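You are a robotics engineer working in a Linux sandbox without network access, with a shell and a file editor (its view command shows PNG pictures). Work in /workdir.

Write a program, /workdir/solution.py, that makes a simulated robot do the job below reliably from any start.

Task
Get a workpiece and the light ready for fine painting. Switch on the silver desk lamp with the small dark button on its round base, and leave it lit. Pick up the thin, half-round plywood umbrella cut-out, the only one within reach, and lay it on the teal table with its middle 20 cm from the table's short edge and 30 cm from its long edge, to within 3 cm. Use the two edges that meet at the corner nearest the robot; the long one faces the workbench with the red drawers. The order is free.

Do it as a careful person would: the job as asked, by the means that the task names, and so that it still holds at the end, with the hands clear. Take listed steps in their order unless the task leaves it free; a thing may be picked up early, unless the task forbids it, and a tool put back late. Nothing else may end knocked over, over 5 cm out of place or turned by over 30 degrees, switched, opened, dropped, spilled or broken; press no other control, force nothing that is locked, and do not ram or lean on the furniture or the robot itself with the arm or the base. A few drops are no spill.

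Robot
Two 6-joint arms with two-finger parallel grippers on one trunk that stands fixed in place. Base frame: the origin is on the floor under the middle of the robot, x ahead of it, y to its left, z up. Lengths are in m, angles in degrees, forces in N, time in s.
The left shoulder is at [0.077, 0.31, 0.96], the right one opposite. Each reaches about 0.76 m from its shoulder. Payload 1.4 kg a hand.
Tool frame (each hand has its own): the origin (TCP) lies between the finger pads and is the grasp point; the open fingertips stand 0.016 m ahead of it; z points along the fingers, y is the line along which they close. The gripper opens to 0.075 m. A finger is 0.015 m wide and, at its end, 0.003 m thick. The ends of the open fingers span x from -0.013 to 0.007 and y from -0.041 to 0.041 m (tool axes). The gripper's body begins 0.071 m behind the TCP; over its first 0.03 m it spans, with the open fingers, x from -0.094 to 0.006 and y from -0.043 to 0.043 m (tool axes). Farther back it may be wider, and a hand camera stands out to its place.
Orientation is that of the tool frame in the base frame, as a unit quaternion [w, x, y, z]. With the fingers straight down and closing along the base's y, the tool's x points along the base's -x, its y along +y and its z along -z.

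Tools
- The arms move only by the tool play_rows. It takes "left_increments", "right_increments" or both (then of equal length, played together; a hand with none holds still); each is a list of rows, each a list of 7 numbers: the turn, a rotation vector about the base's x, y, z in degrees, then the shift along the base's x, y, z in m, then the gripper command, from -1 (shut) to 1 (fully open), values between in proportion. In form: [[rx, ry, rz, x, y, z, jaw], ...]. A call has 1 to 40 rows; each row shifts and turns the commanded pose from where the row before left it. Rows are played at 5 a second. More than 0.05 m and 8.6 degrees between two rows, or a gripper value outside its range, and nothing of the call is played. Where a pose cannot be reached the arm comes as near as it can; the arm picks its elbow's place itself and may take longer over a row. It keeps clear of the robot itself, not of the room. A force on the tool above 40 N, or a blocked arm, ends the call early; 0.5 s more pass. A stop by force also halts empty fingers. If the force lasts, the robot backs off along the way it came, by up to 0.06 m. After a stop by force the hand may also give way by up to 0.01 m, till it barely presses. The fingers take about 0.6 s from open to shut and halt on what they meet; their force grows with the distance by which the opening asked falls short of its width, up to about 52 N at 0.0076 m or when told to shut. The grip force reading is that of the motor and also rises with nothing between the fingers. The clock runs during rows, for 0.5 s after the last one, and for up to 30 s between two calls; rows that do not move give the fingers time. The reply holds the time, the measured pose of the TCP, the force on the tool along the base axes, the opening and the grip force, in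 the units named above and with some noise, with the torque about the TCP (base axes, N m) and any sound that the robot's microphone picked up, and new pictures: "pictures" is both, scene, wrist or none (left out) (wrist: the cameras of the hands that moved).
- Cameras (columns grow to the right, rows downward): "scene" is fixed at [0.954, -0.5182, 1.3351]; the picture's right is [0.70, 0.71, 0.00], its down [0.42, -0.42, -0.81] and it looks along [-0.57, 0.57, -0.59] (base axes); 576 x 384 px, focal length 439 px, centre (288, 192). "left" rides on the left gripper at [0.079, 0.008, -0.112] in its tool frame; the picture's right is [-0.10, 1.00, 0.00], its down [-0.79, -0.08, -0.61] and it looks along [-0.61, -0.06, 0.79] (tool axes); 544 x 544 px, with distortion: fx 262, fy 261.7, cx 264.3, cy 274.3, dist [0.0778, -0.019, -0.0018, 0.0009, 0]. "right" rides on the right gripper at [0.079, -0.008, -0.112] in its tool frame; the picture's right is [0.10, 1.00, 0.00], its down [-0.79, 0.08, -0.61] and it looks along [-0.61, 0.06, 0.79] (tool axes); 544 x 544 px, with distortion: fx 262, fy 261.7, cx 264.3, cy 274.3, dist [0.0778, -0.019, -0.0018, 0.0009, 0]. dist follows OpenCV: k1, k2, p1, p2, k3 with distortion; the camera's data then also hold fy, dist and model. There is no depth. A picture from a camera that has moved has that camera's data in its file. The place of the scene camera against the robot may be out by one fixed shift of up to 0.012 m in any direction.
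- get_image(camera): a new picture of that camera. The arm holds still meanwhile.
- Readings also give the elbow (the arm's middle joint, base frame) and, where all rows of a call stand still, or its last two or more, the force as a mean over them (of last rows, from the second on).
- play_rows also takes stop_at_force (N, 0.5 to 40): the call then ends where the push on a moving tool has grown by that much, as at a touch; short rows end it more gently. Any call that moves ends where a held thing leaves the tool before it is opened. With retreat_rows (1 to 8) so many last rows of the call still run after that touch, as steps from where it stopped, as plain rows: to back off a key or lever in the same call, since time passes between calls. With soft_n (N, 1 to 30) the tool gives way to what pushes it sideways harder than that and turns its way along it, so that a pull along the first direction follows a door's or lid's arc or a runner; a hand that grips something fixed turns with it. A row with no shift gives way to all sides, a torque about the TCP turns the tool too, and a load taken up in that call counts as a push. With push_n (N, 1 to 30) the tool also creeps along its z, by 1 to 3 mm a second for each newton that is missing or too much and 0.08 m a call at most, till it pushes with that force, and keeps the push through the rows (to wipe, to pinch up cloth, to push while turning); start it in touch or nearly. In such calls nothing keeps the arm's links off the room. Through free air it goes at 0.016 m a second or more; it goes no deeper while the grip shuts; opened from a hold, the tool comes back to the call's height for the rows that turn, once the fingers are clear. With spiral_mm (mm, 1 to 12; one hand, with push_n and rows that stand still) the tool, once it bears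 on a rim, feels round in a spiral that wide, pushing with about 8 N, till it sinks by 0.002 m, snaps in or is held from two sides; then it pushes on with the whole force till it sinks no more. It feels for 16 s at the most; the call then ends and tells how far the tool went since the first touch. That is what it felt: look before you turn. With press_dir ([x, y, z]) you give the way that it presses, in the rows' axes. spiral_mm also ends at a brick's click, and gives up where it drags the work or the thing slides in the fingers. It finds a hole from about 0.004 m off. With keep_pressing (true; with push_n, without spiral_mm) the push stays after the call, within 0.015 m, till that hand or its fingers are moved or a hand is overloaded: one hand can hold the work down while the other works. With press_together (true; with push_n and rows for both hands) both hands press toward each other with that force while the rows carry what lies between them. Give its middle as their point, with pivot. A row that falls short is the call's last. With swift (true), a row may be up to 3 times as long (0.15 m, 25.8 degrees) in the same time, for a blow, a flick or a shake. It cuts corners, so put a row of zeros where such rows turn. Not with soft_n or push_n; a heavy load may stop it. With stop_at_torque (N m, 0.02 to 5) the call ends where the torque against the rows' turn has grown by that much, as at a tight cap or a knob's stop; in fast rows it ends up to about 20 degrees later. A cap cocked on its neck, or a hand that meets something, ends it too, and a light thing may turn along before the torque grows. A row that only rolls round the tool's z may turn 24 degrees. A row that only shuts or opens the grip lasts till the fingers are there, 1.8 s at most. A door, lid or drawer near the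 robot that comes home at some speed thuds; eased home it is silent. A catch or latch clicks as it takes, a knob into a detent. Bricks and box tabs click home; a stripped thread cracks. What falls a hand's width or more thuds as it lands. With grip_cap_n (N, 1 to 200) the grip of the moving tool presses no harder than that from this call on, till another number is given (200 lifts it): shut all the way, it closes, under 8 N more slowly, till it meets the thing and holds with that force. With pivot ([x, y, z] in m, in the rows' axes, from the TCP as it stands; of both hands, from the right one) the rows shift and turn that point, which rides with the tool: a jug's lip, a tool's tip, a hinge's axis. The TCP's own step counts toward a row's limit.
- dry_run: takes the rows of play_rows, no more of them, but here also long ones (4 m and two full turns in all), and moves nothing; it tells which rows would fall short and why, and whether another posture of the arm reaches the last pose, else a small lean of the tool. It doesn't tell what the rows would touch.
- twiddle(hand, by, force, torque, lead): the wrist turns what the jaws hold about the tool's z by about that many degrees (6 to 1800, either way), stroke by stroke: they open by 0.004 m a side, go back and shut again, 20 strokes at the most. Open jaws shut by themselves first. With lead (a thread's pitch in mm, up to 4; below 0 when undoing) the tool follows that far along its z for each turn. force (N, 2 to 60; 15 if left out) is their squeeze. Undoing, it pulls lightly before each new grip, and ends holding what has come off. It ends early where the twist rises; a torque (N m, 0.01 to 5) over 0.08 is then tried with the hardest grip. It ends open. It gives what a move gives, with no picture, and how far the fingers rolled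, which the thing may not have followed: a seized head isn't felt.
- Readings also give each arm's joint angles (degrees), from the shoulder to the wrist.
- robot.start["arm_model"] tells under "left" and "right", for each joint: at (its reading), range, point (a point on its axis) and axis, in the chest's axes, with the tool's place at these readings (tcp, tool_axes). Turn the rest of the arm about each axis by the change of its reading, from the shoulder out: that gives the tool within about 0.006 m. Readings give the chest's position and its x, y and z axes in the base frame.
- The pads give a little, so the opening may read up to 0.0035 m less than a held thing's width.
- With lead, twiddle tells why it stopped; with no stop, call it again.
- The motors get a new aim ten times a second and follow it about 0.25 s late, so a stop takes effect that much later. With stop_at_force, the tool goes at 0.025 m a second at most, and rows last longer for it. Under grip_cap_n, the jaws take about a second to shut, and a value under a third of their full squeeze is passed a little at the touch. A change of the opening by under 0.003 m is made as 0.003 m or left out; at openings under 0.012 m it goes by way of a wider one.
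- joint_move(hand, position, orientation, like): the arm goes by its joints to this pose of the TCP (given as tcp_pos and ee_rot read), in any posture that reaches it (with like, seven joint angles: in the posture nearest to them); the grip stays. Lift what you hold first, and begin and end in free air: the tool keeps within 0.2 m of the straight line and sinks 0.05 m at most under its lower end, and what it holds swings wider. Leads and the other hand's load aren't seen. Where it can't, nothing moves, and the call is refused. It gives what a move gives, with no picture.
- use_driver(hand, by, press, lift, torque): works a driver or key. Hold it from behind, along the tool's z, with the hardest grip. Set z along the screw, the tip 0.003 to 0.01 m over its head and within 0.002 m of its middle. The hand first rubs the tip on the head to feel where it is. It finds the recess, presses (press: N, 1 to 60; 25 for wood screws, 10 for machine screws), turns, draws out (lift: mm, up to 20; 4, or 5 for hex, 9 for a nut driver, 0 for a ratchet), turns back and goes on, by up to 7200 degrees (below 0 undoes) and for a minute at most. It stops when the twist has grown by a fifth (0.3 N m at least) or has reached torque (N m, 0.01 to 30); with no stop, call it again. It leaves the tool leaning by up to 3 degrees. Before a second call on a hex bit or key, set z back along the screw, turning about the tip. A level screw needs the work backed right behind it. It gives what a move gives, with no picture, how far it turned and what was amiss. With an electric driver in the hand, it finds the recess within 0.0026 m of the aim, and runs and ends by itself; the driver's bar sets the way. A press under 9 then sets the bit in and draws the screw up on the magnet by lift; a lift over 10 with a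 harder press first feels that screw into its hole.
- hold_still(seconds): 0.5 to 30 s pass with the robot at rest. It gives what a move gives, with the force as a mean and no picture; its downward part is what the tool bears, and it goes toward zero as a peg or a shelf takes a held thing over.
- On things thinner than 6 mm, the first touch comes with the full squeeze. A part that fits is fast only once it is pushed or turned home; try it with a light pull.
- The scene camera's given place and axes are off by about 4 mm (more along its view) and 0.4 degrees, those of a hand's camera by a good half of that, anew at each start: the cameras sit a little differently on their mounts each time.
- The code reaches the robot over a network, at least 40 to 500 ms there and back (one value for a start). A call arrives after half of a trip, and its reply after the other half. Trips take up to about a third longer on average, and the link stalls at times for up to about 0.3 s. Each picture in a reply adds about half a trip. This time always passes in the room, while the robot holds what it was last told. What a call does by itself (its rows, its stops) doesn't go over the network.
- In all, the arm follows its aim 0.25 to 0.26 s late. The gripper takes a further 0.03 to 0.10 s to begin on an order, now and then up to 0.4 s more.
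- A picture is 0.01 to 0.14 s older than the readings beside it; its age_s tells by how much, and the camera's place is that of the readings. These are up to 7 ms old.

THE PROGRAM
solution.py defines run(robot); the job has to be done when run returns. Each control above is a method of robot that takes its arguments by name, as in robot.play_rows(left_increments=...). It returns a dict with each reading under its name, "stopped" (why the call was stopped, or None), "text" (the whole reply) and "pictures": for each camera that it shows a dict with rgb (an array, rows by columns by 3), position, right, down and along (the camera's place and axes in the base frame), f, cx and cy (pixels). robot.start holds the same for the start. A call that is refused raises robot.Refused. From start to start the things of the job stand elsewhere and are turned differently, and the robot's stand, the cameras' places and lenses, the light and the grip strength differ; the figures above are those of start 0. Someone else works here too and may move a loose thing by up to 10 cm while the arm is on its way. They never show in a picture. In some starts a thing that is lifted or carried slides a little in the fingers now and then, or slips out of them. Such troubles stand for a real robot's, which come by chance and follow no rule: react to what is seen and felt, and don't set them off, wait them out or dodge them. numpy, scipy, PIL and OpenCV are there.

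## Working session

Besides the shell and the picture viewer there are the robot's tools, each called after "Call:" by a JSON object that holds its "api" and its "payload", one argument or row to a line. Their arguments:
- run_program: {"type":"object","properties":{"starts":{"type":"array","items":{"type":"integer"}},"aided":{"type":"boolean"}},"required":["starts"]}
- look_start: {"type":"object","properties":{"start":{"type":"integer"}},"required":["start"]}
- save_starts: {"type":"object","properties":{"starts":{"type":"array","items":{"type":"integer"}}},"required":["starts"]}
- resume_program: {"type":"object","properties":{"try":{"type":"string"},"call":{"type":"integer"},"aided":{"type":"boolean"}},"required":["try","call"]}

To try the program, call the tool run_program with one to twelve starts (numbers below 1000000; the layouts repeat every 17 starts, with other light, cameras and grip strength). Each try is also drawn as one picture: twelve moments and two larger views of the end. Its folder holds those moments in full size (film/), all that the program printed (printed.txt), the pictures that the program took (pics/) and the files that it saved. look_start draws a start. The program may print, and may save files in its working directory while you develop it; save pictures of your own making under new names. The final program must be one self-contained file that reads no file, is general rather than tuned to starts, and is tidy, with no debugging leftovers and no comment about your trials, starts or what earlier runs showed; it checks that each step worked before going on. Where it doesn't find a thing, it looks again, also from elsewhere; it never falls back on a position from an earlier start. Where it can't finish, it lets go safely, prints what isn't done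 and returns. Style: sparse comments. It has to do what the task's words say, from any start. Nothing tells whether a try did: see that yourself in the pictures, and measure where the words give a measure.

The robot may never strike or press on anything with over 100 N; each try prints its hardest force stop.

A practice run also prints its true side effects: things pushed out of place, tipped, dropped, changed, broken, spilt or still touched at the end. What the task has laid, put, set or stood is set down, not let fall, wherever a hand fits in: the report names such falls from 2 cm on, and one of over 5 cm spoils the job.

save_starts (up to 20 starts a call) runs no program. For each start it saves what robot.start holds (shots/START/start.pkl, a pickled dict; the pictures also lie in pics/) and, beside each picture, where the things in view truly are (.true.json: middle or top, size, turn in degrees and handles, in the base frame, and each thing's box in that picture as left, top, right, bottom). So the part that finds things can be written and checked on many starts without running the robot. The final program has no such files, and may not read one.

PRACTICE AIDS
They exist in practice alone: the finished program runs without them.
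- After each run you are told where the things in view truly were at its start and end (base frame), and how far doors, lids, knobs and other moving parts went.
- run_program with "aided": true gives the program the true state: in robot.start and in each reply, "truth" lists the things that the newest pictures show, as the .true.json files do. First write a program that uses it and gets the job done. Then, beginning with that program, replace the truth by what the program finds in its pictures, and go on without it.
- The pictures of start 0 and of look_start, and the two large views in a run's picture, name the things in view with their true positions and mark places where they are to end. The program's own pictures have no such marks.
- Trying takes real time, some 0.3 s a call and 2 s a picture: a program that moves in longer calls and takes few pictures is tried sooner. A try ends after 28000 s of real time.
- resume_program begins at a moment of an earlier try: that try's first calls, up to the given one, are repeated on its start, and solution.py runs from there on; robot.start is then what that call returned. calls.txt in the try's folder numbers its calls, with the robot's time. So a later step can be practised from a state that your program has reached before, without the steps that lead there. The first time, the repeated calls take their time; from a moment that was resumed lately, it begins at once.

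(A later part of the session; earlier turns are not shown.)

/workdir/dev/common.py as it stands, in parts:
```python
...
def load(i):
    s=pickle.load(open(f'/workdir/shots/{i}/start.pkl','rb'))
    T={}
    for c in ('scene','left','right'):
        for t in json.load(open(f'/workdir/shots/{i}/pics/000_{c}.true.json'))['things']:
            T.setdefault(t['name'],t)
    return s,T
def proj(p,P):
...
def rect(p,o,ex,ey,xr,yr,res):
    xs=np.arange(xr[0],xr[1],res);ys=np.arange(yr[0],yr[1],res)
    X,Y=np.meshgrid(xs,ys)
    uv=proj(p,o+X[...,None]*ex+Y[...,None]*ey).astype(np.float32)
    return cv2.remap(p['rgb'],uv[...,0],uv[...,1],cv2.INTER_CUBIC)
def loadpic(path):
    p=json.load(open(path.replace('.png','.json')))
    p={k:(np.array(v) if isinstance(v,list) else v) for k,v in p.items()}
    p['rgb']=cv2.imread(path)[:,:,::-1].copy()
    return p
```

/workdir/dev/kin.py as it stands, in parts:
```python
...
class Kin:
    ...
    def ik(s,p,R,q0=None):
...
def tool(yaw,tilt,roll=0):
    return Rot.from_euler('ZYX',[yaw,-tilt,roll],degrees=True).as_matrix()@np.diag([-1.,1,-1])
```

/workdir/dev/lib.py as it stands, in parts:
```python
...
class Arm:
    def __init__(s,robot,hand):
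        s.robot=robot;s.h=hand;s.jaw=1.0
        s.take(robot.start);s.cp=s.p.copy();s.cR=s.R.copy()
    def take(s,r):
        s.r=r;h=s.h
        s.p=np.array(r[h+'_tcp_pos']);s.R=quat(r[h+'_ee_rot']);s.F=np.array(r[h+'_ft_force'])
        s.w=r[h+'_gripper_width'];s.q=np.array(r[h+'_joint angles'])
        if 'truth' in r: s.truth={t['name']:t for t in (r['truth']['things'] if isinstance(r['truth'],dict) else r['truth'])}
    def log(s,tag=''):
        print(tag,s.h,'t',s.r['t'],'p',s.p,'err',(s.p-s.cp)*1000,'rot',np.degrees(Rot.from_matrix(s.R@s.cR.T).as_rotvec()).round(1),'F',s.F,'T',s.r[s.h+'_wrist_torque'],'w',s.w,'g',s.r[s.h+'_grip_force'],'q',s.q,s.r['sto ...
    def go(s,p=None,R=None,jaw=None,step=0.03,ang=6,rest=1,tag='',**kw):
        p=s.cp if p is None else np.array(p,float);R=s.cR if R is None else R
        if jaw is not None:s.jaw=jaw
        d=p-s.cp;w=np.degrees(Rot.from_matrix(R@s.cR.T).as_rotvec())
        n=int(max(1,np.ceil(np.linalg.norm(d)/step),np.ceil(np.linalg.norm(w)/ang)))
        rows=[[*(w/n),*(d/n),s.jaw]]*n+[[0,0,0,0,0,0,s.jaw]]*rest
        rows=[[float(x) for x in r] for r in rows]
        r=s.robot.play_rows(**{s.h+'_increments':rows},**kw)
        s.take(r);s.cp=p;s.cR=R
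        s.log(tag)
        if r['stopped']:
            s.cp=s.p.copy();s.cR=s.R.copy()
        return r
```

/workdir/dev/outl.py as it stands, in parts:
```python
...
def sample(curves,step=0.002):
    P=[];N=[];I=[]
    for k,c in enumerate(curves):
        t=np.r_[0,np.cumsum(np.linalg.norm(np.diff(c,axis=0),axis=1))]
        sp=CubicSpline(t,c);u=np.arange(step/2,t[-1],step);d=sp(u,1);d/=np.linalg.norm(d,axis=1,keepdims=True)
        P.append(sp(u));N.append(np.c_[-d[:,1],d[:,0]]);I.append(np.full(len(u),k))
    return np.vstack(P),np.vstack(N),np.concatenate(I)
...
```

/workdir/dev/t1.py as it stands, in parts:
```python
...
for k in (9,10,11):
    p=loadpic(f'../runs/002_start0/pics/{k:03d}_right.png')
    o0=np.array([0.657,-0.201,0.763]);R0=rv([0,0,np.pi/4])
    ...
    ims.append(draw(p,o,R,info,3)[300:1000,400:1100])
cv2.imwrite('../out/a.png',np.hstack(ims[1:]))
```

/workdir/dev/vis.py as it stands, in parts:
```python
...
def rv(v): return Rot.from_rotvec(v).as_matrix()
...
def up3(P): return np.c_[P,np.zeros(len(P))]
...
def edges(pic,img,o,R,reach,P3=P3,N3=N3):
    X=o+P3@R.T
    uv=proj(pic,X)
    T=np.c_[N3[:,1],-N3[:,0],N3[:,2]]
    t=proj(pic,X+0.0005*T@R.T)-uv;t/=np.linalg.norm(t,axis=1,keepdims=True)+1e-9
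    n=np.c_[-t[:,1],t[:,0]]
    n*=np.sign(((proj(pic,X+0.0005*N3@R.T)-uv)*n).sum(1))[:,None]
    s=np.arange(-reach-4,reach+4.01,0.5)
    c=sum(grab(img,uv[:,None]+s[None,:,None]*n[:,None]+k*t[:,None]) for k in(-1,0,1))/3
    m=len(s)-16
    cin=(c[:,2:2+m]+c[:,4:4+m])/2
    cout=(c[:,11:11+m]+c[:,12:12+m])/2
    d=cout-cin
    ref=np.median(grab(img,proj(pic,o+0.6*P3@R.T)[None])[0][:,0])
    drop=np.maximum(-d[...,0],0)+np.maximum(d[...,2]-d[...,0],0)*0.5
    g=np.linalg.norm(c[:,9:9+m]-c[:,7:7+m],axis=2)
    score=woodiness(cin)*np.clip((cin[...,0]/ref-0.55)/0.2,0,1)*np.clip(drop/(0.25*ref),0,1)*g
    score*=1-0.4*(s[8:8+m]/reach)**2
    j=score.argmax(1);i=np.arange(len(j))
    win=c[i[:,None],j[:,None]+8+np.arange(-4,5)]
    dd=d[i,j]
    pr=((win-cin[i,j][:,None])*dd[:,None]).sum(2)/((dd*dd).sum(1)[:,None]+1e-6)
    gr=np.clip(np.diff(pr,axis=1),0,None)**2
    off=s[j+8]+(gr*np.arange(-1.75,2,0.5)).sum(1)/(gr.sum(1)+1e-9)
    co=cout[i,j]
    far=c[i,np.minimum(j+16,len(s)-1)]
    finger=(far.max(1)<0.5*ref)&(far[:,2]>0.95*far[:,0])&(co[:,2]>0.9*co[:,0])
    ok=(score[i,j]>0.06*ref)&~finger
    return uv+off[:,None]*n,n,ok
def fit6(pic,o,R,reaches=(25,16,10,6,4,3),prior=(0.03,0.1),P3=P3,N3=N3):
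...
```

View /workdir/out/a.png

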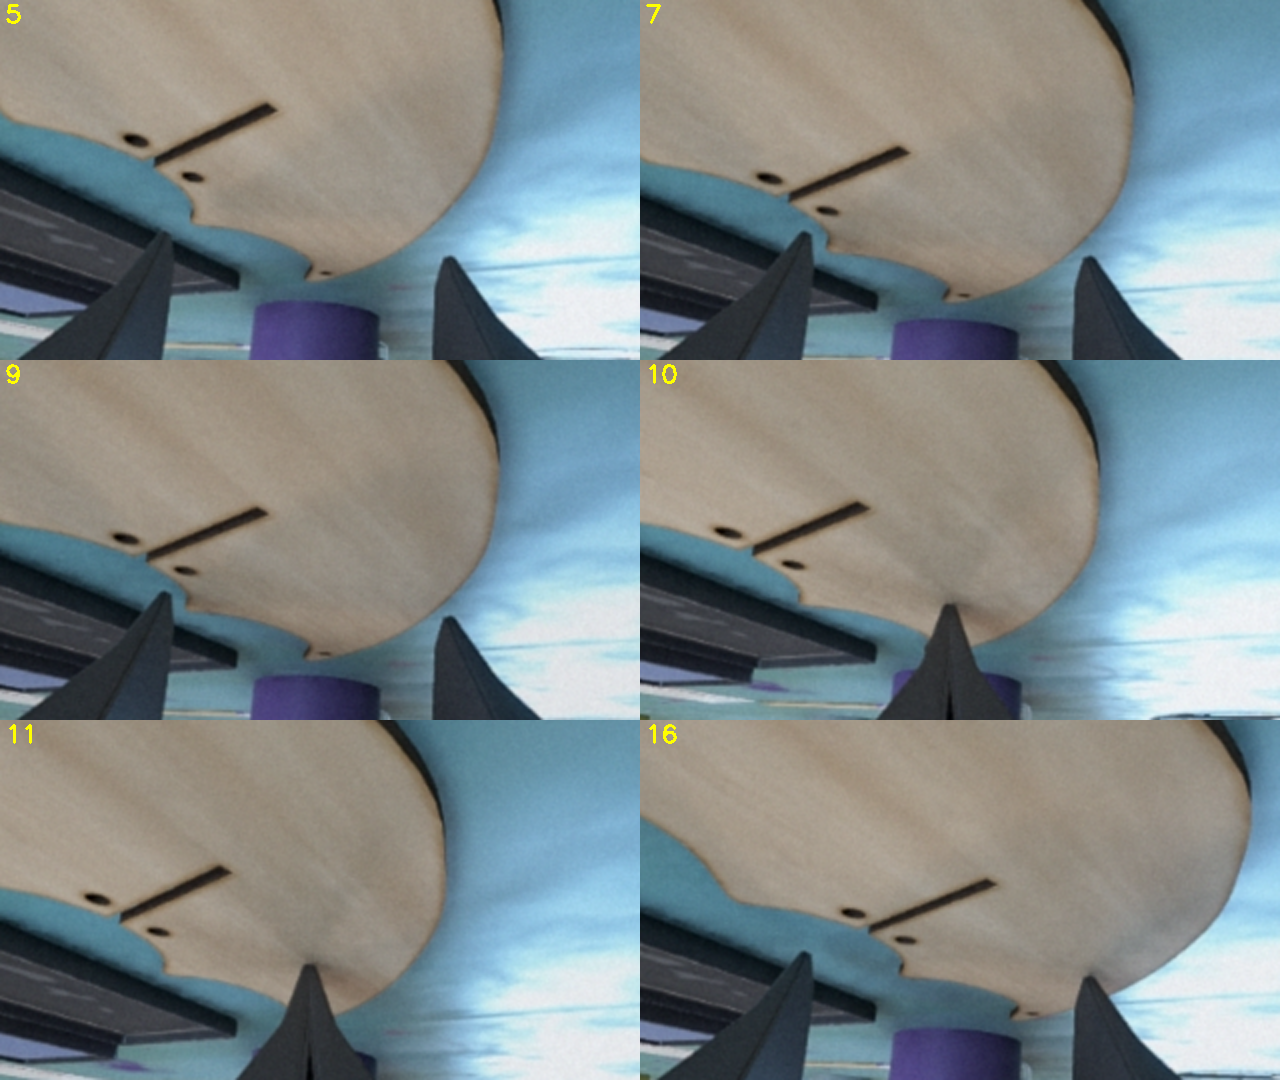

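```bash
cd /workdir; cat >> dev/lib.py <<'E'

from vis import fit6
TIP=np.array([0.005,0,0.016])
class Exp:
    def __init__(s,robot,a):
        s.a=a;u=a.truth['wooden umbrella']
        s.o=np.array(u['centre']);s.o[2]=0.763;s.R=rv([0,0,np.radians(u['yaw'])])
    def want(s,G,Rg):
        Rt=s.R@Rg
        return s.o+s.R@(np.array(G)/1000.)-Rt@TIP,Rt
    def move(s,G,Rg,**kw):
        p,Rt=s.want(G,Rg)
        return s.look(s.a.go(p,Rt,pictures='wrist',**kw))
    def servo(s,G,Rg,**kw):
        a=s.a;p,Rt=s.want(G,Rg)
        return s.look(a.go(a.cp+p-a.p,Rt@a.R.T@a.cR,pictures='wrist',**kw))
    def step(s,d,pictures='wrist',**kw):
        return s.look(s.a.go(s.a.cp+s.R@np.array(d)/1000.,pictures=pictures,**kw))
    def look(s,r):
        a=s.a
        s.o,s.R,info=fit6(r['pictures']['right'],s.o,s.R)
        tips=[s.R.T@(a.p+a.R@(TIP+[0,k*a.w/2,0])-s.o)*1000 for k in(-1,1)]
        u=a.truth.get('wooden umbrella',{})
        print('   fit',s.o,np.degrees(Rot.from_matrix(s.R).as_rotvec()).round(1),round(info['good'],2),'tips',tips[0].round(1),tips[1].round(1),'true',u.get('centre'),u.get('yaw'),u.get('tilt'))
E
sed -i "s/print(tag,s.h,'t',s.r\['t'\],'p',s.p,'err',(s.p-s.cp)\*1000,/print(tag,'t',s.r['t'],'p',s.p,'err',((s.p-s.cp)*1000).round(1),/; s/,'q',s.q,s.r/,s.r/" dev/lib.py
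cat > solution.py <<'E'
import sys,os
sys.path.insert(0,'/workdir/dev')
from lib import *
def run(robot):
    a=Arm(robot,'right');e=Exp(robot,a)
    Rg=tool(-30,20)
    a.go([0.42,-0.22,0.93],tool(10,20),jaw=-1)
    e.move([-20,10,80],Rg)
    for P in ([20,0],[-3,-41],[75,25]):
        print('probe',P)
        e.move(P+[25],Rg)
        e.servo(P+[10],Rg)
        e.step([0,0,-20],step=0.003)
        e.step([0,0,-10],step=0.003)
        e.step([0,0,-15],step=0.003)
        a.go(a.p+[0,0,0.035],step=0.01)
    P=[-3,-60]
    e.move(P+[25],Rg)
    e.servo(P+[10],Rg)
    e.step([0,0,-22],step=0.003)
    for k in range(5):
        e.step([0,8,0],step=0.002)
    a.go(a.p+[0,0,0.05],step=0.01)
E
cat > dev/pr.sh <<'E'
#!/bin/bash
cut -c1-${2:-200} /workdir/runs/$(printf %03d $1)_*/printed.txt
E
chmod +x dev/pr.sh
```

```text
(no output)
```

Call:
{"api": "run_program", "payload": {
  "starts": [2],
  "aided": true
}}

```text
start 2: the program ran to its end; ended at 57 s after 29 calls; force stops 0; side effects: none; picture: runs/004_start2/film.png
truly, at the start (base frame, m): desk lamp switch middle [0.333, 0.143, 0.782], slid to -0.0 (shut 0.0, open 0.002); wooden umbrella middle [0.563, -0.134, 0.761], turned 45.0 degrees; craft table middle [1.426, 0.413, 0.739], turned 45.0 degrees; desk lamp middle [0.395, 0.085, 0.988], turned 80.0 degrees; desk lamp cord middle [0.475, 0.277, 0.768]; desk lamp plug middle [0.553, 0.366, 0.845], turned 45.0 degrees; art brush middle [0.712, -0.114, 0.853], turned 44.0 degrees; art brush middle [0.721, -0.123, 0.853], turned 46.0 degrees; ink pad middle [0.672, -0.248, 0.768], turned 45.0 degrees; brush pot middle [0.728, -0.106, 0.818], turned 45.0 degrees; water jug middle [0.742, 0.078, 0.865], turned -115.0 degrees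; glue bottle middle [0.75, 0.254, 0.847], turned 55.0 degrees
truly, at the end (base frame, m): desk lamp switch middle [0.333, 0.143, 0.782], slid to -0.0 (shut 0.0, open 0.002); wooden umbrella middle [0.57, -0.154, 0.761], turned 41.0 degrees; craft table middle [1.426, 0.413, 0.739], turned 45.0 degrees; ink pad middle [0.672, -0.248, 0.768], turned 45.0 degrees; desk lamp middle [0.395, 0.085, 0.988], turned 80.0 degrees; rubber stamp middle [0.771, -0.347, 0.799], turned 45.0 degrees; art brush middle [0.721, -0.123, 0.853], turned 47.0 degrees; art brush middle [0.712, -0.114, 0.853], turned 43.0 degrees; brush pot middle [0.728, -0.106, 0.818], turned 45.0 degrees; desk lamp cord middle [0.475, 0.277, 0.768]; desk lamp plug middle [0.553, 0.366, 0.845], turned 45.0 degrees; rinsing glass middle [0.813, -0.064, 0.806], turned 45.0 degrees; gift card middle [0.898, -0.46, 0.76], turned 40.0 degrees; gift card middle [0.94, -0.304, 0.76], turned 53.0 degrees; stirring stick middle [0.912, -0.163, 0.761], turned 125.0 degrees; water jug middle [0.742, 0.078, 0.865], turned -115.0 degrees
truly, parts that move: desk lamp switch slides from 0 (shut) to 2 (open) mm: -0 at the start, -0 to -0 on the way, -0 at the end
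divide
  score=woodiness(cin)*np.clip((cin[...,0]/ref-0.55)/0.2,0,1)*np.clip(drop/(0.25*ref),0,1)*g
/workdir/dev/vis.py:33: RuntimeWarning: invalid value encountered in divide
  score=woodiness(cin)*np.clip((cin[...,0]/ref-0.55)/0.2,0,1)*np.clip(drop/(0.25*ref),0,1)*g
   fit [ 0.5657 -0.1264  0.7565] [ -8.5 -15.4  51.4] 0.03 tips [-117.3 -182.5   44.7] [-117.3 -182.5   44.7] true [0.579, -0.162, 0.761] 39.0 0
 t 40.8 p [ 0.6002 -0.1674  0.7943] err [   0.5 -161.1   30.5] rot [ 2.5 -2.4  2.3] F [ 5.3  1.4 -1.8] T [0.0, 0.07, 0.03] w 0.0 g 34.5 None
   fit [ 0.5621 -0.1055  0.7518] [ -8.8 -14.6  51.9] 0.02 tips [-19.1 -76.9  11.7] [-19.1 -76.9  11.7] true [0.579, -0.162, 0.761] 39.0 0
 t 43.3 p [ 0.6055 -0.1671  0.7841] err [  -0.4 -160.3   41.4] rot [ 2.6 -3.2  2. ] F [-6.3 -0.9  1.7] T [0.03, 0.04, 0.07] w 0.0 g 34.7 None
   fit [ 0.5612 -0.1045  0.7838] [-0.9  0.7 52.7] 0.03 tips [-19.2 -77.4 -16.4] [-19.2 -77.4 -16.4] true [0.579, -0.162, 0.761] 39.0 0
 t 45.2 p [ 0.6043 -0.1637  0.7826] err [   4.7 -161.7   40. ] rot [ 2.7 -3.4  2. ] F [ 2.3 -0.8  0.5] T [0.02, 0.05, 0.0] w 0.0 g 35.0 None
   fit [ 0.5603 -0.0987  0.7918] [-2.4  0.9 53.1] 0.04 tips [-21.2 -77.9 -27.9] [-21.2 -77.9 -27.9] true [0.579, -0.162, 0.761] 39.0 0
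 t 47.1 p [ 0.5989 -0.1612  0.7788] err [   5.7 -164.    36.4] rot [ 2.4 -3.7  1.8] F [ 5.2  0.4 -1.4] T [0.0, 0.02, 0.07] w 0.0 g 34.5 None
   fit [ 0.5572 -0.094   0.7888] [-2.4  0.8 52.9] 0.03 tips [-24.1 -77.5 -28.8] [-24.1 -77.5 -28.8] true [0.579, -0.162, 0.761] 39.0 0
 t 49.0 p [ 0.5926 -0.1553  0.7791] err [   5.8 -162.9   37. ] rot [ 2.4 -4.   1.7] F [ 5.1  1.  -1.6] T [0.01, -0.02, 0.06] w 0.0 g 34.7 None
   fit [ 0.5575 -0.0883  0.7828] [-3.5  2.1 53. ] 0.04 tips [-27.5 -72.1 -23.8] [-27.5 -72.1 -23.8] true [0.576, -0.158, 0.761] 40.0 0
 t 50.7 p [ 0.5861 -0.1509  0.779 ] err [   5.7 -163.3   37.2] rot [ 2.4 -3.7  1.8] F [ 5.   0.6 -0.8] T [-0.04, -0.04, 0.01] w 0.0 g 34.9 None
   fit [ 0.5575 -0.0883  0.7828] [-3.5  2.1 53. ] 0.04 tips [-27.9 -64.2 -23.6] [-27.9 -64.2 -23.6] true [0.573, -0.156, 0.761] 40.0 0
 t 52.4 p [ 0.5806 -0.1469  0.7788] err [   6.6 -164.1   37.3] rot [ 2.4 -4.   1.7] F [ 5.5  0.2 -1.2] T [-0.05, -0.02, 0.05] w 0.0 g 35.0 None
   fit [ 0.5575 -0.0883  0.7828] [-3.5  2.1 53. ] 0.0 tips [-28.  -57.5 -23.5] [-28.  -57.5 -23.5] true [0.57, -0.154, 0.761] 41.0 0
 t 57.0 p [ 0.5791 -0.3053  0.8564] err [  -1.5 -158.4   27.6] rot [ 2.5 -2.5  1.7] F [-0.6  1.2 -3.1] T [-0.01, -0.06, -0.04] w 0.0 g 34.9 None
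```

```bash
cd /workdir; dev/pr.sh 4 | sed 's/T \[[^]]*\]//; s/w 0.0 g [0-9.]* None//'
```

```text
 t 1.6 p [ 0.4212 -0.2194  0.9267] err [ 1.2  0.6 -3.3] rot [-0.5  0.4 -0.2] F [ 1.2  0.5 -0.4]  
 t 3.6 p [ 0.543  -0.1431  0.8631] err [ 2.  -1.8  3.4] rot [ 0.3 -0.6 -0.3] F [-8.5 -2.2 -0.2]  
   fit [ 0.5628 -0.1358  0.7614] [-2.7  0.4 44. ] 0.9 tips [-20.5   4.7  84.8] [-20.5   4.7  84.8] true [0.563, -0.134, 0.761] 45.0 0
probe [20, 0]
 t 5.0 p [ 0.5793 -0.1198  0.809 ] err [3.3 0.4 6.4] rot [ 0.4 -0.5 -0.1] F [-9.2 -4.2 -0.9]  
   fit [ 0.5618 -0.134   0.7645] [-2.8  0.6 44.1] 0.63 tips [22.1 -4.2 28.2] [22.1 -4.2 28.2] true [0.563, -0.134, 0.761] 45.0 0
 t 6.1 p [ 0.5762 -0.1213  0.7942] err [ 4.3 -1.9  9.9] rot [ 0.6 -0.7 -0.2] F [ 1.5 -1.5  0.9]  
   fit [ 0.562  -0.1335  0.7647] [-2.8  0.5 44.2] 0.63 tips [18.6 -2.7 13.1] [18.6 -2.7 13.1] true [0.563, -0.134, 0.761] 45.0 0
 t 8.4 p [ 0.5769 -0.1193  0.7799] err [ 4.8  1.1 15.6] rot [ 0.6 -1.  -0.1] F [2.1 0.8 4.4]  
   fit [ 0.5627 -0.133   0.7651] [-1.6  0.7 44.3] 0.55 tips [20.2 -1.2 -1.5] [20.2 -1.2 -1.5] true [0.564, -0.133, 0.761] 45.0 0
 t 10.1 p [ 0.5808 -0.1179  0.7795] err [ 8.7  2.8 25.2] rot [ 1.  -1.9 -0.1] F [-0.5 -0.1  6.5]  
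   fit [ 0.5664 -0.1317  0.7648] [-1.4  0.7 44.4] 0.54 tips [20.6 -1.4 -1.6] [20.6 -1.4 -1.6] true [0.568, -0.132, 0.761] 45.0 0
 t 12.2 p [ 0.5882 -0.1156  0.7786] err [16.1  5.5 39.3] rot [ 1.6 -3.7 -0.2] F [-0.4 -1.1  9.3]  
   fit [ 0.5742 -0.1292  0.7641] [-1.3  0.8 44.3] 0.53 tips [20.7 -1.5 -1.7] [20.7 -1.5 -1.7] true [0.576, -0.129, 0.761] 45.0 0
 t 14.8 p [ 0.5938 -0.1138  0.8218] err [5.6 1.8 8.2] rot [ 0.5 -1.  -0.1] F [-2.4 -1.5  2.3]  
probe [-3, -41]
 t 16.1 p [ 0.5963 -0.1612  0.7935] err [ -3.9  -1.5 -13. ] rot [-0.8  1.4 -0.7] F [ 9.2  4.2 -1.7]  
   fit [ 0.5768 -0.1304  0.7657] [-1.6  0.9 43.9] 0.73 tips [ -7.8 -36.4  10.2] [ -7.8 -36.4  10.2] true [0.575, -0.13, 0.761] 45.0 0
 t 17.2 p [ 0.6065 -0.158   0.8029] err [ 0.1  1.9 -3.4] rot [-0.4 -0.1 -0. ] F [13.1  3.9 -0.4]  
   fit [ 0.5754 -0.1318  0.7646] [-1.8  0.5 44. ] 0.68 tips [  4.4 -41.9  20.6] [  4.4 -41.9  20.6] true [0.575, -0.13, 0.761] 45.0 0
 t 19.5 p [ 0.6069 -0.1587  0.7893] err [0.5 1.9 3. ] rot [-0.3 -0.3 -0. ] F [1.4 0.8 0.9]  
   fit [ 0.5751 -0.1313  0.765 ] [-1.6  0.9 43.9] 0.68 tips [  4.4 -42.9   6.9] [  4.4 -42.9   6.9] true [0.575, -0.13, 0.761] 45.0 0
 t 21.2 p [ 0.6068 -0.1596  0.7817] err [0.4 1.3 5.4] rot [-0.2 -0.6 -0.1] F [0.4 0.5 0.7]  
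   fit [ 0.5755 -0.1313  0.7649] [-1.5  1.  44. ] 0.67 tips [  3.7 -43.1  -0.6] [  3.7 -43.1  -0.6] true [0.575, -0.13, 0.761] 45.0 0
 t 23.1 p [ 0.6078 -0.1592  0.7767] err [ 1.5  2.1 15.4] rot [-0.2 -0.7 -0.1] F [-3.6 -0.8  4.3]  
   fit [ 0.5752 -0.1307  0.7645] [-1.6  1.  44. ] 0.67 tips [  4.6 -44.1  -5.2] [  4.6 -44.1  -5.2] true [0.575, -0.13, 0.761] 45.0 0
 t 25.2 p [ 0.6054 -0.1597  0.8032] err [-2.4 -0.5 -8.5] rot [-0.6  0.7 -0.1] F [-4.3 -1.3 -0.7]  
probe [75, 25]
 t 26.0 p [ 0.6067 -0.1447  0.8107] err [ -4.5 -85.2   7. ] rot [ 0.6 -0.8  0.5] F [-6.1 -2.7  1. ]  
   fit [ 0.563  -0.1324  0.7552] [-2.2  3.2 43.9] 0.63 tips [ 20.9 -40.5  39.7] [ 20.9 -40.5  39.7] true [0.575, -0.13, 0.761] 45.0 0
 t 26.8 p [ 0.6115 -0.1386  0.8177] err [   7.1 -162.6   48. ] rot [ 3.1 -4.9  1.3] F [ 0.1 -1.4  0.8]  
   fit [ 0.573  -0.1297  0.7647] [-2.5  0.9 43.8] 0.64 tips [ 21.5 -35.2  35.8] [ 21.5 -35.2  35.8] true [0.575, -0.13, 0.761] 45.0 0
 t 29.1 p [ 0.6051 -0.1398  0.785 ] err [   0.7 -162.9   35.3] rot [ 2.5 -3.3  1.2] F [ 2.8  0.  -0.4]  
   fit [ 0.5748 -0.1285  0.7656] [-1.8  0.6 44.3] 0.63 tips [ 14.2 -30.    2.2] [ 14.2 -30.    2.2] true [0.575, -0.13, 0.761] 45.0 0
 t 30.8 p [ 0.6068 -0.1389  0.7807] err [   2.4 -161.6   41. ] rot [ 2.7 -4.   1.3] F [4.6 0.2 0.5]  
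   fit [ 0.5746 -0.1284  0.7655] [-1.7  0.7 44.2] 0.62 tips [ 16.5 -30.7  -1.9] [ 16.5 -30.7  -1.9] true [0.575, -0.13, 0.761] 45.0 0
 t 32.8 p [ 0.6113 -0.1381  0.7799] err [   6.9 -160.4   55.2] rot [ 3.  -5.3  1.3] F [3.3 1.4 3.5]  
   fit [ 0.5785 -0.1276  0.7649] [-1.5  0.7 44.3] 0.6 tips [ 17.2 -31.4  -1.9] [ 17.2 -31.4  -1.9] true [0.579, -0.128, 0.761] 45.0 0
 t 37.5 p [ 0.6117 -0.2971  0.8447] err [   0.4 -159.    29.8] rot [ 2.3 -3.2  0.9] F [-1.6  1.  -1.7]  
 t 38.7 p [ 0.6183 -0.3309  0.8397] err [   0.8 -159.3   31.9] rot [ 2.1 -3.2  0.6] F [ 2.5  0.4 -0.7]  
/workdir/dev/vis.py:33: RuntimeWarning: divide by zero encountered in divide
  score=woodiness(cin)*np.clip((cin[...,0]/ref-0.55)/0.2,0,1)*np.clip(drop/(0.25*ref),0,1)*g
/workdir/dev/vis.py:33: RuntimeWarning: invalid value encountered in divide
  score=woodiness(cin)*np.clip((cin[...,0]/ref-0.55)/0.2,0,1)*np.clip(drop/(0.25*ref),0,1)*g
   fit [ 0.5657 -0.1264  0.7565] [ -8.5 -15.4  51.4] 0.03 tips [-117.3 -182.5   44.7] [-117.3 -182.5   44.7] true [0.579, -0.162, 0.761] 39.0 0
 t 40.8 p [ 0.6002 -0.1674  0.7943] err [   0.5 -161.1   30.5] rot [ 2.5 -2.4  2.3] F [ 5.3  1.4 -1.8]  
   fit [ 0.5621 -0.1055  0.7518] [ -8.8 -14.6  51.9] 0.02 tips [-19.1 -76.9  11.7] [-19.1 -76.9  11.7] true [0.579, -0.162, 0.761] 39.0 0
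 t 43.3 p [ 0.6055 -0.1671  0.7841] err [  -0.4 -160.3   41.4] rot [ 2.6 -3.2  2. ] F [-6.3 -0.9  1.7]  
   fit [ 0.5612 -0.1045  0.7838] [-0.9  0.7 52.7] 0.03 tips [-19.2 -77.4 -16.4] [-19.2 -77.4 -16.4] true [0.579, -0.162, 0.761] 39.0 0
 t 45.2 p [ 0.6043 -0.1637  0.7826] err [   4.7 -161.7   40. ] rot [ 2.7 -3.4  2. ] F [ 2.3 -0.8  0.5]  
   fit [ 0.5603 -0.0987  0.7918] [-2.4  0.9 53.1] 0.04 tips [-21.2 -77.9 -27.9] [-21.2 -77.9 -27.9] true [0.579, -0.162, 0.761] 39.0 0
 t 47.1 p [ 0.5989 -0.1612  0.7788] err [   5.7 -164.    36.4] rot [ 2.4 -3.7  1.8] F [ 5.2  0.4 -1.4]  
   fit [ 0.5572 -0.094   0.7888] [-2.4  0.8 52.9] 0.03 tips [-24.1 -77.5 -28.8] [-24.1 -77.5 -28.8] true [0.579, -0.162, 0.761] 39.0 0
 t 49.0 p [ 0.5926 -0.1553  0.7791] err [   5.8 -162.9   37. ] rot [ 2.4 -4.   1.7] F [ 5.1  1.  -1.6]  
   fit [ 0.5575 -0.0883  0.7828] [-3.5  2.1 53. ] 0.04 tips [-27.5 -72.1 -23.8] [-27.5 -72.1 -23.8] true [0.576, -0.158, 0.761] 40.0 0
 t 50.7 p [ 0.5861 -0.1509  0.779 ] err [   5.7 -163.3   37.2] rot [ 2.4 -3.7  1.8] F [ 5.   0.6 -0.8]  
   fit [ 0.5575 -0.0883  0.7828] [-3.5  2.1 53. ] 0.04 tips [-27.9 -64.2 -23.6] [-27.9 -64.2 -23.6] true [0.573, -0.156, 0.761] 40.0 0
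 t 52.4 p [ 0.5806 -0.1469  0.7788] err [   6.6 -164.1   37.3] rot [ 2.4 -4.   1.7] F [ 5.5  0.2 -1.2]  
   fit [ 0.5575 -0.0883  0.7828] [-3.5  2.1 53. ] 0.0 tips [-28.  -57.5 -23.5] [-28.  -57.5 -23.5] true [0.57, -0.154, 0.761] 41.0 0
 t 57.0 p [ 0.5791 -0.3053  0.8564] err [  -1.5 -158.4   27.6] rot [ 2.5 -2.5  1.7] F [-0.6  1.2 -3.1]  
```

```bash
cd /workdir; python3 - <<'E'
import re
s=open('dev/lib.py').read()
s=s.replace("s.take(robot.start);","s.kin=Kin(robot.start,hand) if 'arm_model' in robot.start else Kin(pickle.load(open('/workdir/shots/0/start.pkl','rb')),hand);s.take(robot.start);")
s=s.replace("        rows=[[*(w/n)","        q,e=s.kin.ik(p,R,s.q)\n        if e>1e-3: print('UNREACHABLE',p,e)\n        rows=[[*(w/n)")
s=s.replace("        s.log(tag)\n","        s.log(tag)\n        extra=[l for l in r['text'].split('\\n') if not l.startswith(('t:','left_','right_','chest','right joints','left joints'))]\n        if extra: print('   TEXT',extra)\n")
open('dev/lib.py','w').write(s)
E
sed -i 's/ref=np.median(grab(img,proj(pic,o+0.6\*P3@R.T)\[None\])\[0\]\[:,0\])/inner=grab(img,proj(pic,o+0.6*P3@R.T)[None])[0];ref=max(60,np.percentile(inner[:,0]*(woodiness(inner)>0.5),75))/' dev/vis.py
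cat > solution.py <<'E'
import sys,os
sys.path.insert(0,'/workdir/dev')
from lib import *
def run(robot):
    a=Arm(robot,'right');e=Exp(robot,a)
    a.go([0.42,-0.22,0.93],tool(10,20),jaw=1)
    for G,yaw,tilt in [([-20,10,100],-30,15),([0,0,70],-30,10),([10,0,50],-30,15),([10,10,60],-70,20),([10,30,50],-90,25),([0,20,80],-90,15),([20,-10,40],-30,25),([20,-10,50],0,25),([10,-20,60],15,25),([30,-10,25],-34,30),([33,-10,15],-34,35)]:
        p,R=e.want(G,tool(yaw,tilt))
        if a.kin.ik(p,R,a.q)[1]>1e-3: print('skip',G);continue
        e.move(G,tool(yaw,tilt),rest=2)
    a.go(a.cp+[0,0,0.06],step=0.01)
    a.go(a.cp+[0.1,0,0.0],tool(10,0),step=0.02)
    print(a.r.keys())
    a.go(a.cp+[-0.1,0,0.0],tool(10,20),step=0.02)
E
```

```text
(no output)
```

Call:
{"api": "run_program", "payload": {
  "starts": [16],
  "aided": true
}}

```text
start 16: the program ran to its end; ended at 31 s after 15 calls; force stops 0; side effects: none; picture: runs/005_start16/film.png
truly, at the start (base frame, m): desk lamp switch middle [0.333, 0.143, 0.782], slid to -0.0 (shut 0.0, open 0.002); wooden umbrella middle [0.552, -0.159, 0.761], turned 45.0 degrees; craft table middle [1.426, 0.413, 0.739], turned 45.0 degrees; desk lamp middle [0.395, 0.085, 0.988], turned 80.0 degrees; desk lamp cord middle [0.475, 0.277, 0.768]; desk lamp plug middle [0.553, 0.366, 0.845], turned 45.0 degrees; water jug middle [0.742, 0.078, 0.865], turned -115.0 degrees; glue bottle middle [0.75, 0.254, 0.847], turned 55.0 degrees; art brush middle [0.712, -0.114, 0.853], turned 44.0 degrees; ball of twine middle [0.728, 0.417, 0.795], turned 45.0 degrees; art brush middle [0.721, -0.123, 0.853], turned 46.0 degrees; ink pad middle [0.672, -0.248, 0.768], turned 45.0 degrees
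truly, at the end (base frame, m): desk lamp switch middle [0.333, 0.143, 0.782], slid to -0.0 (shut 0.0, open 0.002); wooden umbrella middle [0.552, -0.159, 0.761], turned 45.0 degrees; craft table middle [1.426, 0.413, 0.739], turned 45.0 degrees; desk lamp middle [0.395, 0.085, 0.988], turned 80.0 degrees; art brush middle [0.712, -0.114, 0.853], turned 44.0 degrees; art brush middle [0.721, -0.123, 0.853], turned 46.0 degrees; desk lamp cord middle [0.475, 0.277, 0.768]; brush pot middle [0.728, -0.106, 0.818], turned 45.0 degrees; ink pad middle [0.672, -0.248, 0.768], turned 45.0 degrees; desk lamp plug middle [0.553, 0.366, 0.845], turned 45.0 degrees; rinsing glass middle [0.813, -0.064, 0.806], turned 45.0 degrees; water jug middle [0.742, 0.078, 0.865], turned -115.0 degrees; rubber stamp middle [0.771, -0.347, 0.799], turned 45.0 degrees; glue bottle middle [0.75, 0.254, 0.847], turned 55.0 degrees; stirring stick middle [0.912, -0.163, 0.761], turned 125.0 degrees; ball of twine middle [0.728, 0.417, 0.795], turned 45.0 degrees
truly, parts that move: desk lamp switch slides from 0 (shut) to 2 (open) mm: -0 at the start, -0 to -0 on the way, -0 at the end
t 17.0 p [ 0.568  -0.1465  0.8166] err [-3.3  0.8 -5.5] rot [-0.4  0.5 -0.2] F [-1.4 -0.3 -2.2] T [-0.04, -0.03, -0.03] w 0.075 g 0.1 None
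   fit [ 0.553  -0.1554  0.7663] [-0.9 -3.8 44.8] 0.7 tips [  3.  -39.5  31.8] [40.2 25.6 33.3] true [0.552, -0.159, 0.761] 45.0 0
 t 19.2 p [ 0.5669 -0.1506  0.8319] err [-1.4  0.1 -2.2] rot [-0.2  0.1 -0.1] F [-6.3 -1.1 -1.7] T [-0.01, -0.04, -0.03] w 0.075 g 0.0 None
   fit [ 0.553  -0.157   0.7672] [-0.3 -3.6 44.9] 0.7 tips [ 19.9 -44.8  47.5] [20.2 30.2 46.6] true [0.552, -0.159, 0.761] 45.0 0
 t 21.1 p [ 0.5691 -0.1646  0.8492] err [0.5 2.9 4.6] rot [-0.  -0.6 -0.3] F [-6.6 -1.8 -0.3] T [-0.05, -0.06, -0.02] w 0.075 g 0.1 None
   fit [ 0.5553 -0.1577  0.7666] [-0.2 -2.9 45. ] 0.71 tips [ 20.3 -52.4  66.1] [ 1.4 20.2 64.8] true [0.552, -0.159, 0.761] 45.0 0
 t 24.1 p [ 0.5799 -0.1462  0.8099] err [ 1.8 -1.3  0.7] rot [0.4 0.2 0.2] F [ 0.5 -0.8  0.6] T [0.02, 0.08, 0.04] w 0.075 g 0.1 None
   fit [ 0.5519 -0.1528  0.7662] [-0.8 -3.7 45. ] 0.66 tips [  8.7 -49.5  24.8] [50.5 12.8 25.9] true [0.552, -0.159, 0.761] 45.0 0
 t 25.5 p [ 0.575  -0.1397  0.7895] err [-0.3 -1.8 -9.4] rot [-0.2  1.3 -0.1] F [ 5.3  1.3 -2.5] T [-0.02, 0.1, -0.01] w 0.075 g 0.1 None
   fit [ 0.5503 -0.1535  0.7681] [ 0.6 -3.3 45.2] 0.63 tips [ 11.1 -42.    4.5] [53.3 20.   3. ] true [0.552, -0.159, 0.761] 45.0 0
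 t 27.8 p [ 0.5748 -0.1398  0.8476] err [ -0.5  -1.9 -11.3] rot [-0.2  1.   0. ] F [ 1.1  0.  -1.7] T [0.06, -0.05, 0.04] w 0.075 g 0.1 None
UNREACHABLE [ 0.6753 -0.1379  0.8589] 0.12621433790605116
 t 29.2 p [ 0.6159 -0.1352  0.8675] err [-59.4   2.7   8.6] rot [  4.7 -25.3   0.7] F [-6.4 -1.4  0.4] T [-0.01, -0.1, -0.08] w 0.075 g 0.0 None
   TEXT ["right hand out of reach, approached as far as the arm can: row 3 (row 3: the arm can't take that pose from this posture; short by 0.006 m and 2.0 degrees)"]
dict_keys(['stopped', 'text', 't', 'left_tcp_pos', 'left_ee_rot', 'left_ft_force', 'left_wrist_torque', 'left_gripper_width', 'left_grip_force', 'left_joint angles', 'left_elbow', 'right_tcp_pos', 'right_ee_rot', 'right_ft_force', 'right_wrist_torque', 'right_gripper_width', 'right_grip_force', 'right_joint angles', 'right_elbow', 'right hand out of reach, approached as far as the arm can', "right joints allow a turn about the tool's z of", 'chest position', 'chest axes', 'truth', 'pictures'])
 t 31.1 p [ 0.5096 -0.1394  0.8499] err [-65.7  -1.5  -9. ] rot [  3.4 -21.7   0.8] F [ 8.3  2.6 -0.9] T [-0.05, 0.12, 0.06] w 0.075 g 0.1 None
```

```bash
cd /workdir; dev/pr.sh 5 400 | grep -v '^ t [0-9.]* p.*None$' | cut -c1-400 | head -30
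```

```text
   fit [ 0.5559 -0.1504  0.764 ] [-1.6 -4.2 44.9] 0.94 tips [-45.6 -35.1 102.8] [ -7.5  29.4 104. ] true [0.552, -0.159, 0.761] 45.0 0
   fit [ 0.5547 -0.1513  0.7628] [-2.3 -4.1 44.8] 0.94 tips [-17.5 -35.3  72.6] [19.5 29.9 73.9] true [0.552, -0.159, 0.761] 45.0 0
   fit [ 0.5531 -0.1517  0.7641] [-1.9 -4.2 44.9] 0.89 tips [-12.  -31.8  36.2] [25.5 33.1 36. ] true [0.552, -0.159, 0.761] 45.0 0
   fit [ 0.5546 -0.1506  0.7647] [-0.2 -4.2 45.3] 0.9 tips [-27.4  -2.3  52. ] [43.1 23.1 50.2] true [0.552, -0.159, 0.761] 45.0 0
   fit [ 0.554  -0.1491  0.7649] [ 0.8 -3.9 45.4] 0.7 tips [-27.9  27.6  45.2] [47.1 27.5 45.1] true [0.552, -0.159, 0.761] 45.0 0
   fit [ 0.5561 -0.1517  0.7642] [ 0.5 -4.4 45.3] 0.98 tips [-37.2  21.   84.3] [37.8 20.7 84.6] true [0.552, -0.159, 0.761] 45.0 0
   fit [ 0.553  -0.1554  0.7663] [-0.9 -3.8 44.8] 0.7 tips [  3.  -39.5  31.8] [40.2 25.6 33.3] true [0.552, -0.159, 0.761] 45.0 0
   fit [ 0.553  -0.157   0.7672] [-0.3 -3.6 44.9] 0.7 tips [ 19.9 -44.8  47.5] [20.2 30.2 46.6] true [0.552, -0.159, 0.761] 45.0 0
   fit [ 0.5553 -0.1577  0.7666] [-0.2 -2.9 45. ] 0.71 tips [ 20.3 -52.4  66.1] [ 1.4 20.2 64.8] true [0.552, -0.159, 0.761] 45.0 0
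   fit [ 0.5519 -0.1528  0.7662] [-0.8 -3.7 45. ] 0.66 tips [  8.7 -49.5  24.8] [50.5 12.8 25.9] true [0.552, -0.159, 0.761] 45.0 0
   fit [ 0.5503 -0.1535  0.7681] [ 0.6 -3.3 45.2] 0.63 tips [ 11.1 -42.    4.5] [53.3 20.   3. ] true [0.552, -0.159, 0.761] 45.0 0
UNREACHABLE [ 0.6753 -0.1379  0.8589] 0.12621433790605116
   TEXT ["right hand out of reach, approached as far as the arm can: row 3 (row 3: the arm can't take that pose from this posture; short by 0.006 m and 2.0 degrees)"]
dict_keys(['stopped', 'text', 't', 'left_tcp_pos', 'left_ee_rot', 'left_ft_force', 'left_wrist_torque', 'left_gripper_width', 'left_grip_force', 'left_joint angles', 'left_elbow', 'right_tcp_pos', 'right_ee_rot', 'right_ft_force', 'right_wrist_torque', 'right_gripper_width', 'right_grip_force', 'right_joint angles', 'right_elbow', 'right hand out of reach, approached as far as the arm can', "right
```

```bash
cd /workdir/dev; cat > ba.py <<'E'
from common import *
from vis import *
import outl
from scipy.interpolate import CubicSpline
from scipy.sparse import lil_matrix
views=[]
for run,o0,mx in (('002_start0',[0.657,-0.201,0.763],99),('003_start0',[0.657,-0.201,0.763],8),('004_start2',[0.563,-0.134,0.763],5),('005_start16',[0.552,-0.159,0.763],99)):
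    o=np.array(o0);R=rv([0,0,np.pi/4])
    for f in sorted(glob.glob(f'../runs/{run}/pics/*_right.png')):
        k=int(f[-13:-10])
        if k==0 or k>mx or (run[:3]=='002' and k<9): continue
        p=loadpic(f);o,R,info=fit6(p,o,R)
        print(f[8:],round(info['good'],2),round(info['rms'],2))
        if info['good']>0.5: views.append([p,o,R])
# resample control points evenly
curves=[]
for c,n in zip(outl.CURVES,(25,9,7,8)):
    t=np.r_[0,np.cumsum(np.linalg.norm(np.diff(c,axis=0),axis=1))]
    curves.append(CubicSpline(t,c)(np.linspace(0,t[-1],n)))
for it in range(4):
    P,N,I=outl.sample(curves,0.002)
    B=[];
    Bm=np.zeros((len(P),sum(len(c) for c in curves)));j=0;CN=[]
    for k,c in enumerate(curves):
        t=np.r_[0,np.cumsum(np.linalg.norm(np.diff(c,axis=0),axis=1))]
        u=np.arange(0.001,t[-1],0.002)
        Bm[np.ix_(I==k,np.arange(j,j+len(c)))]=CubicSpline(t,np.eye(len(c)))(u);j+=len(c)
        d=CubicSpline(t,c)(t,1);d/=np.linalg.norm(d,axis=1,keepdims=True);CN.append(np.c_[-d[:,1],d[:,0]])
    obs=[]
    for v in views:
        obs.append(edges(v[0],v[0]['rgb'].astype(np.float32),v[1],v[2],4,up3(P),up3(N)))
    nc=Bm.shape[1]
    def res(x):
        Q=up3(P+N*(Bm@x[:nc])[:,None]);out=[x[:nc]/0.003]
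        for i,(v,(e,n,ok)) in enumerate(zip(views,obs)):
            y=x[nc+6*i:nc+6*i+6]
            out.append(((proj(v[0],v[1]+y[:3]+Q[ok]@(rv(y[3:])@v[2]).T)-e[ok])*n[ok]).sum(1))
        return np.concatenate(out)
    x0=np.zeros(nc+6*len(views))
    sol=least_squares(res,x0,loss='cauchy',f_scale=0.4,x_scale=np.r_[[.001]*nc,([.001]*3+[.01]*3)*len(views)],max_nfev=12)
    x=sol.x;print('rms',np.sqrt(np.mean(np.minimum(res(x0)**2,1))),np.sqrt(np.mean(np.minimum(sol.fun**2,1))))
    j=0
    for k in range(4):
        curves[k]=curves[k]+CN[k]*x[j:j+len(curves[k]),None];j+=len(curves[k])
    for i,v in enumerate(views):
        y=x[nc+6*i:nc+6*i+6];v[1]=v[1]+y[:3];v[2]=rv(y[3:])@v[2]
print((x[:nc]*1000).round(1))
A=outl.sample(curves,0.0005)[0];print(A.min(0),A.max(0),np.ptp(A,axis=0))
pickle.dump((curves,views),open('ba.pkl','wb'))
ims=[]
for v in views:
    print(np.degrees(Rot.from_matrix(v[2]).as_rotvec()).round(1),v[1])
    if v[0]['position'][2]>0.9 and v[0]['position'][2]<1.0: ims.append(rect(v[0],v[1],v[2][:,0],-v[2][:,1],(-.11,.11),(-.06,.06),0.0002)[:600,:1100])
m=np.median(ims,0).astype(np.uint8)[:,:,::-1].copy()
for p in outl.sample(curves,0.002)[0]: cv2.circle(m,(int((p[0]+.11)/.0002),int((.06-p[1])/.0002)),1,(0,0,255),-1)
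cv2.imwrite('../out/a.png',m)
E
time python3 ba.py
```

```text
002_start0/pics/009_right.png 0.97 0.29
002_start0/pics/010_right.png 0.94 0.34
002_start0/pics/011_right.png 0.86 0.45
003_start0/pics/002_right.png 0.88 0.44
003_start0/pics/003_right.png 0.64 0.51
003_start0/pics/005_right.png 0.67 0.53
003_start0/pics/006_right.png 0.66 0.54
003_start0/pics/007_right.png 0.67 0.52
003_start0/pics/008_right.png 0.66 0.54
004_start2/pics/002_right.png 0.89 0.42
004_start2/pics/003_right.png 0.63 0.4
004_start2/pics/005_right.png 0.62 0.44
005_start16/pics/002_right.png 0.94 0.37
005_start16/pics/003_right.png 0.94 0.42
005_start16/pics/005_right.png 0.89 0.47
005_start16/pics/006_right.png 0.9 0.39
005_start16/pics/007_right.png 0.7 0.35
005_start16/pics/009_right.png 0.98 0.35
005_start16/pics/010_right.png 0.7 0.44
005_start16/pics/012_right.png 0.7 0.46
005_start16/pics/013_right.png 0.71 0.47
005_start16/pics/014_right.png 0.66 0.46
005_start16/pics/016_right.png 0.63 0.55
rms 0.4513080036958902 0.30945884667201107
rms 0.30603484187034075 0.3017686271155462
rms 0.30205593693898036 0.30172879941504543
rms 0.3004152319746998 0.2996927708762061
[-0.4 -0.4 -0.4 -0.4 -0.4 -0.3 -0.3 -0.3 -0.2 -0.2 -0.1 -0.1 -0.  -0.   0.   0.   0.1  0.1  0.1  0.1  0.1  0.2  0.2  0.2  0.1 -0.3 -0.2 -0.2 -0.2 -0.1 -0.1 -0.   0.   0.2 -0.3 -0.2 -0.2 -0.1 -0.
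  0.1  0.1 -0.2 -0.3 -0.2 -0.1  0.   0.2  0.2  0.3]
[-0.0936 -0.0497] [0.0961 0.0492] [0.1897 0.0989]
[-0.2  2.4 42.5] [ 0.6534 -0.2119  0.7493]
[-1.1  2.3 42.9] [ 0.656  -0.2047  0.7574]
[-1.1  2.2 42.8] [ 0.6587 -0.203   0.7587]
[-0.4  2.  42.7] [ 0.6549 -0.2016  0.7588]
[-0.2  2.3 42.5] [ 0.6563 -0.1979  0.7617]
[-0.   2.3 42.6] [ 0.6561 -0.1974  0.7632]
[ 0.   2.3 42.6] [ 0.6561 -0.1973  0.763 ]
[ 0.   2.3 42.6] [ 0.6563 -0.1981  0.7632]
[ 0.   2.3 42.5] [ 0.6566 -0.198   0.7625]
[-1.5  1.1 43.8] [ 0.5617 -0.1367  0.7631]
[-1.3  1.7 43.7] [ 0.5613 -0.1345  0.7661]
[-1.3  1.6 43.7] [ 0.5614 -0.1341  0.7664]
[ 0.3 -3.1 44.8] [ 0.5548 -0.1515  0.7661]
[-0.  -2.9 44.6] [ 0.5539 -0.1522  0.7648]
[-0.2 -3.2 44.6] [ 0.5523 -0.1526  0.7658]
[ 0.3 -3.3 44.5] [ 0.5537 -0.1501  0.7661]
[ 0.7 -3.2 44.5] [ 0.5537 -0.1489  0.7653]
[ 0.5 -3.  44.2] [ 0.5559 -0.1512  0.7652]
[ 0.4 -2.9 44.6] [ 0.5525 -0.1559  0.7675]
[ 0.7 -3.1 44.7] [ 0.5534 -0.1571  0.7671]
[ 0.5 -2.9 44.8] [ 0.5551 -0.1584  0.7666]
[ 0.5 -2.7 44.8] [ 0.5514 -0.1533  0.7674]
[ 0.9 -2.8 44.9] [ 0.5501 -0.1536  0.7686]
real	0m14.329s
user	0m21.136s
sys	0m0.295s
```

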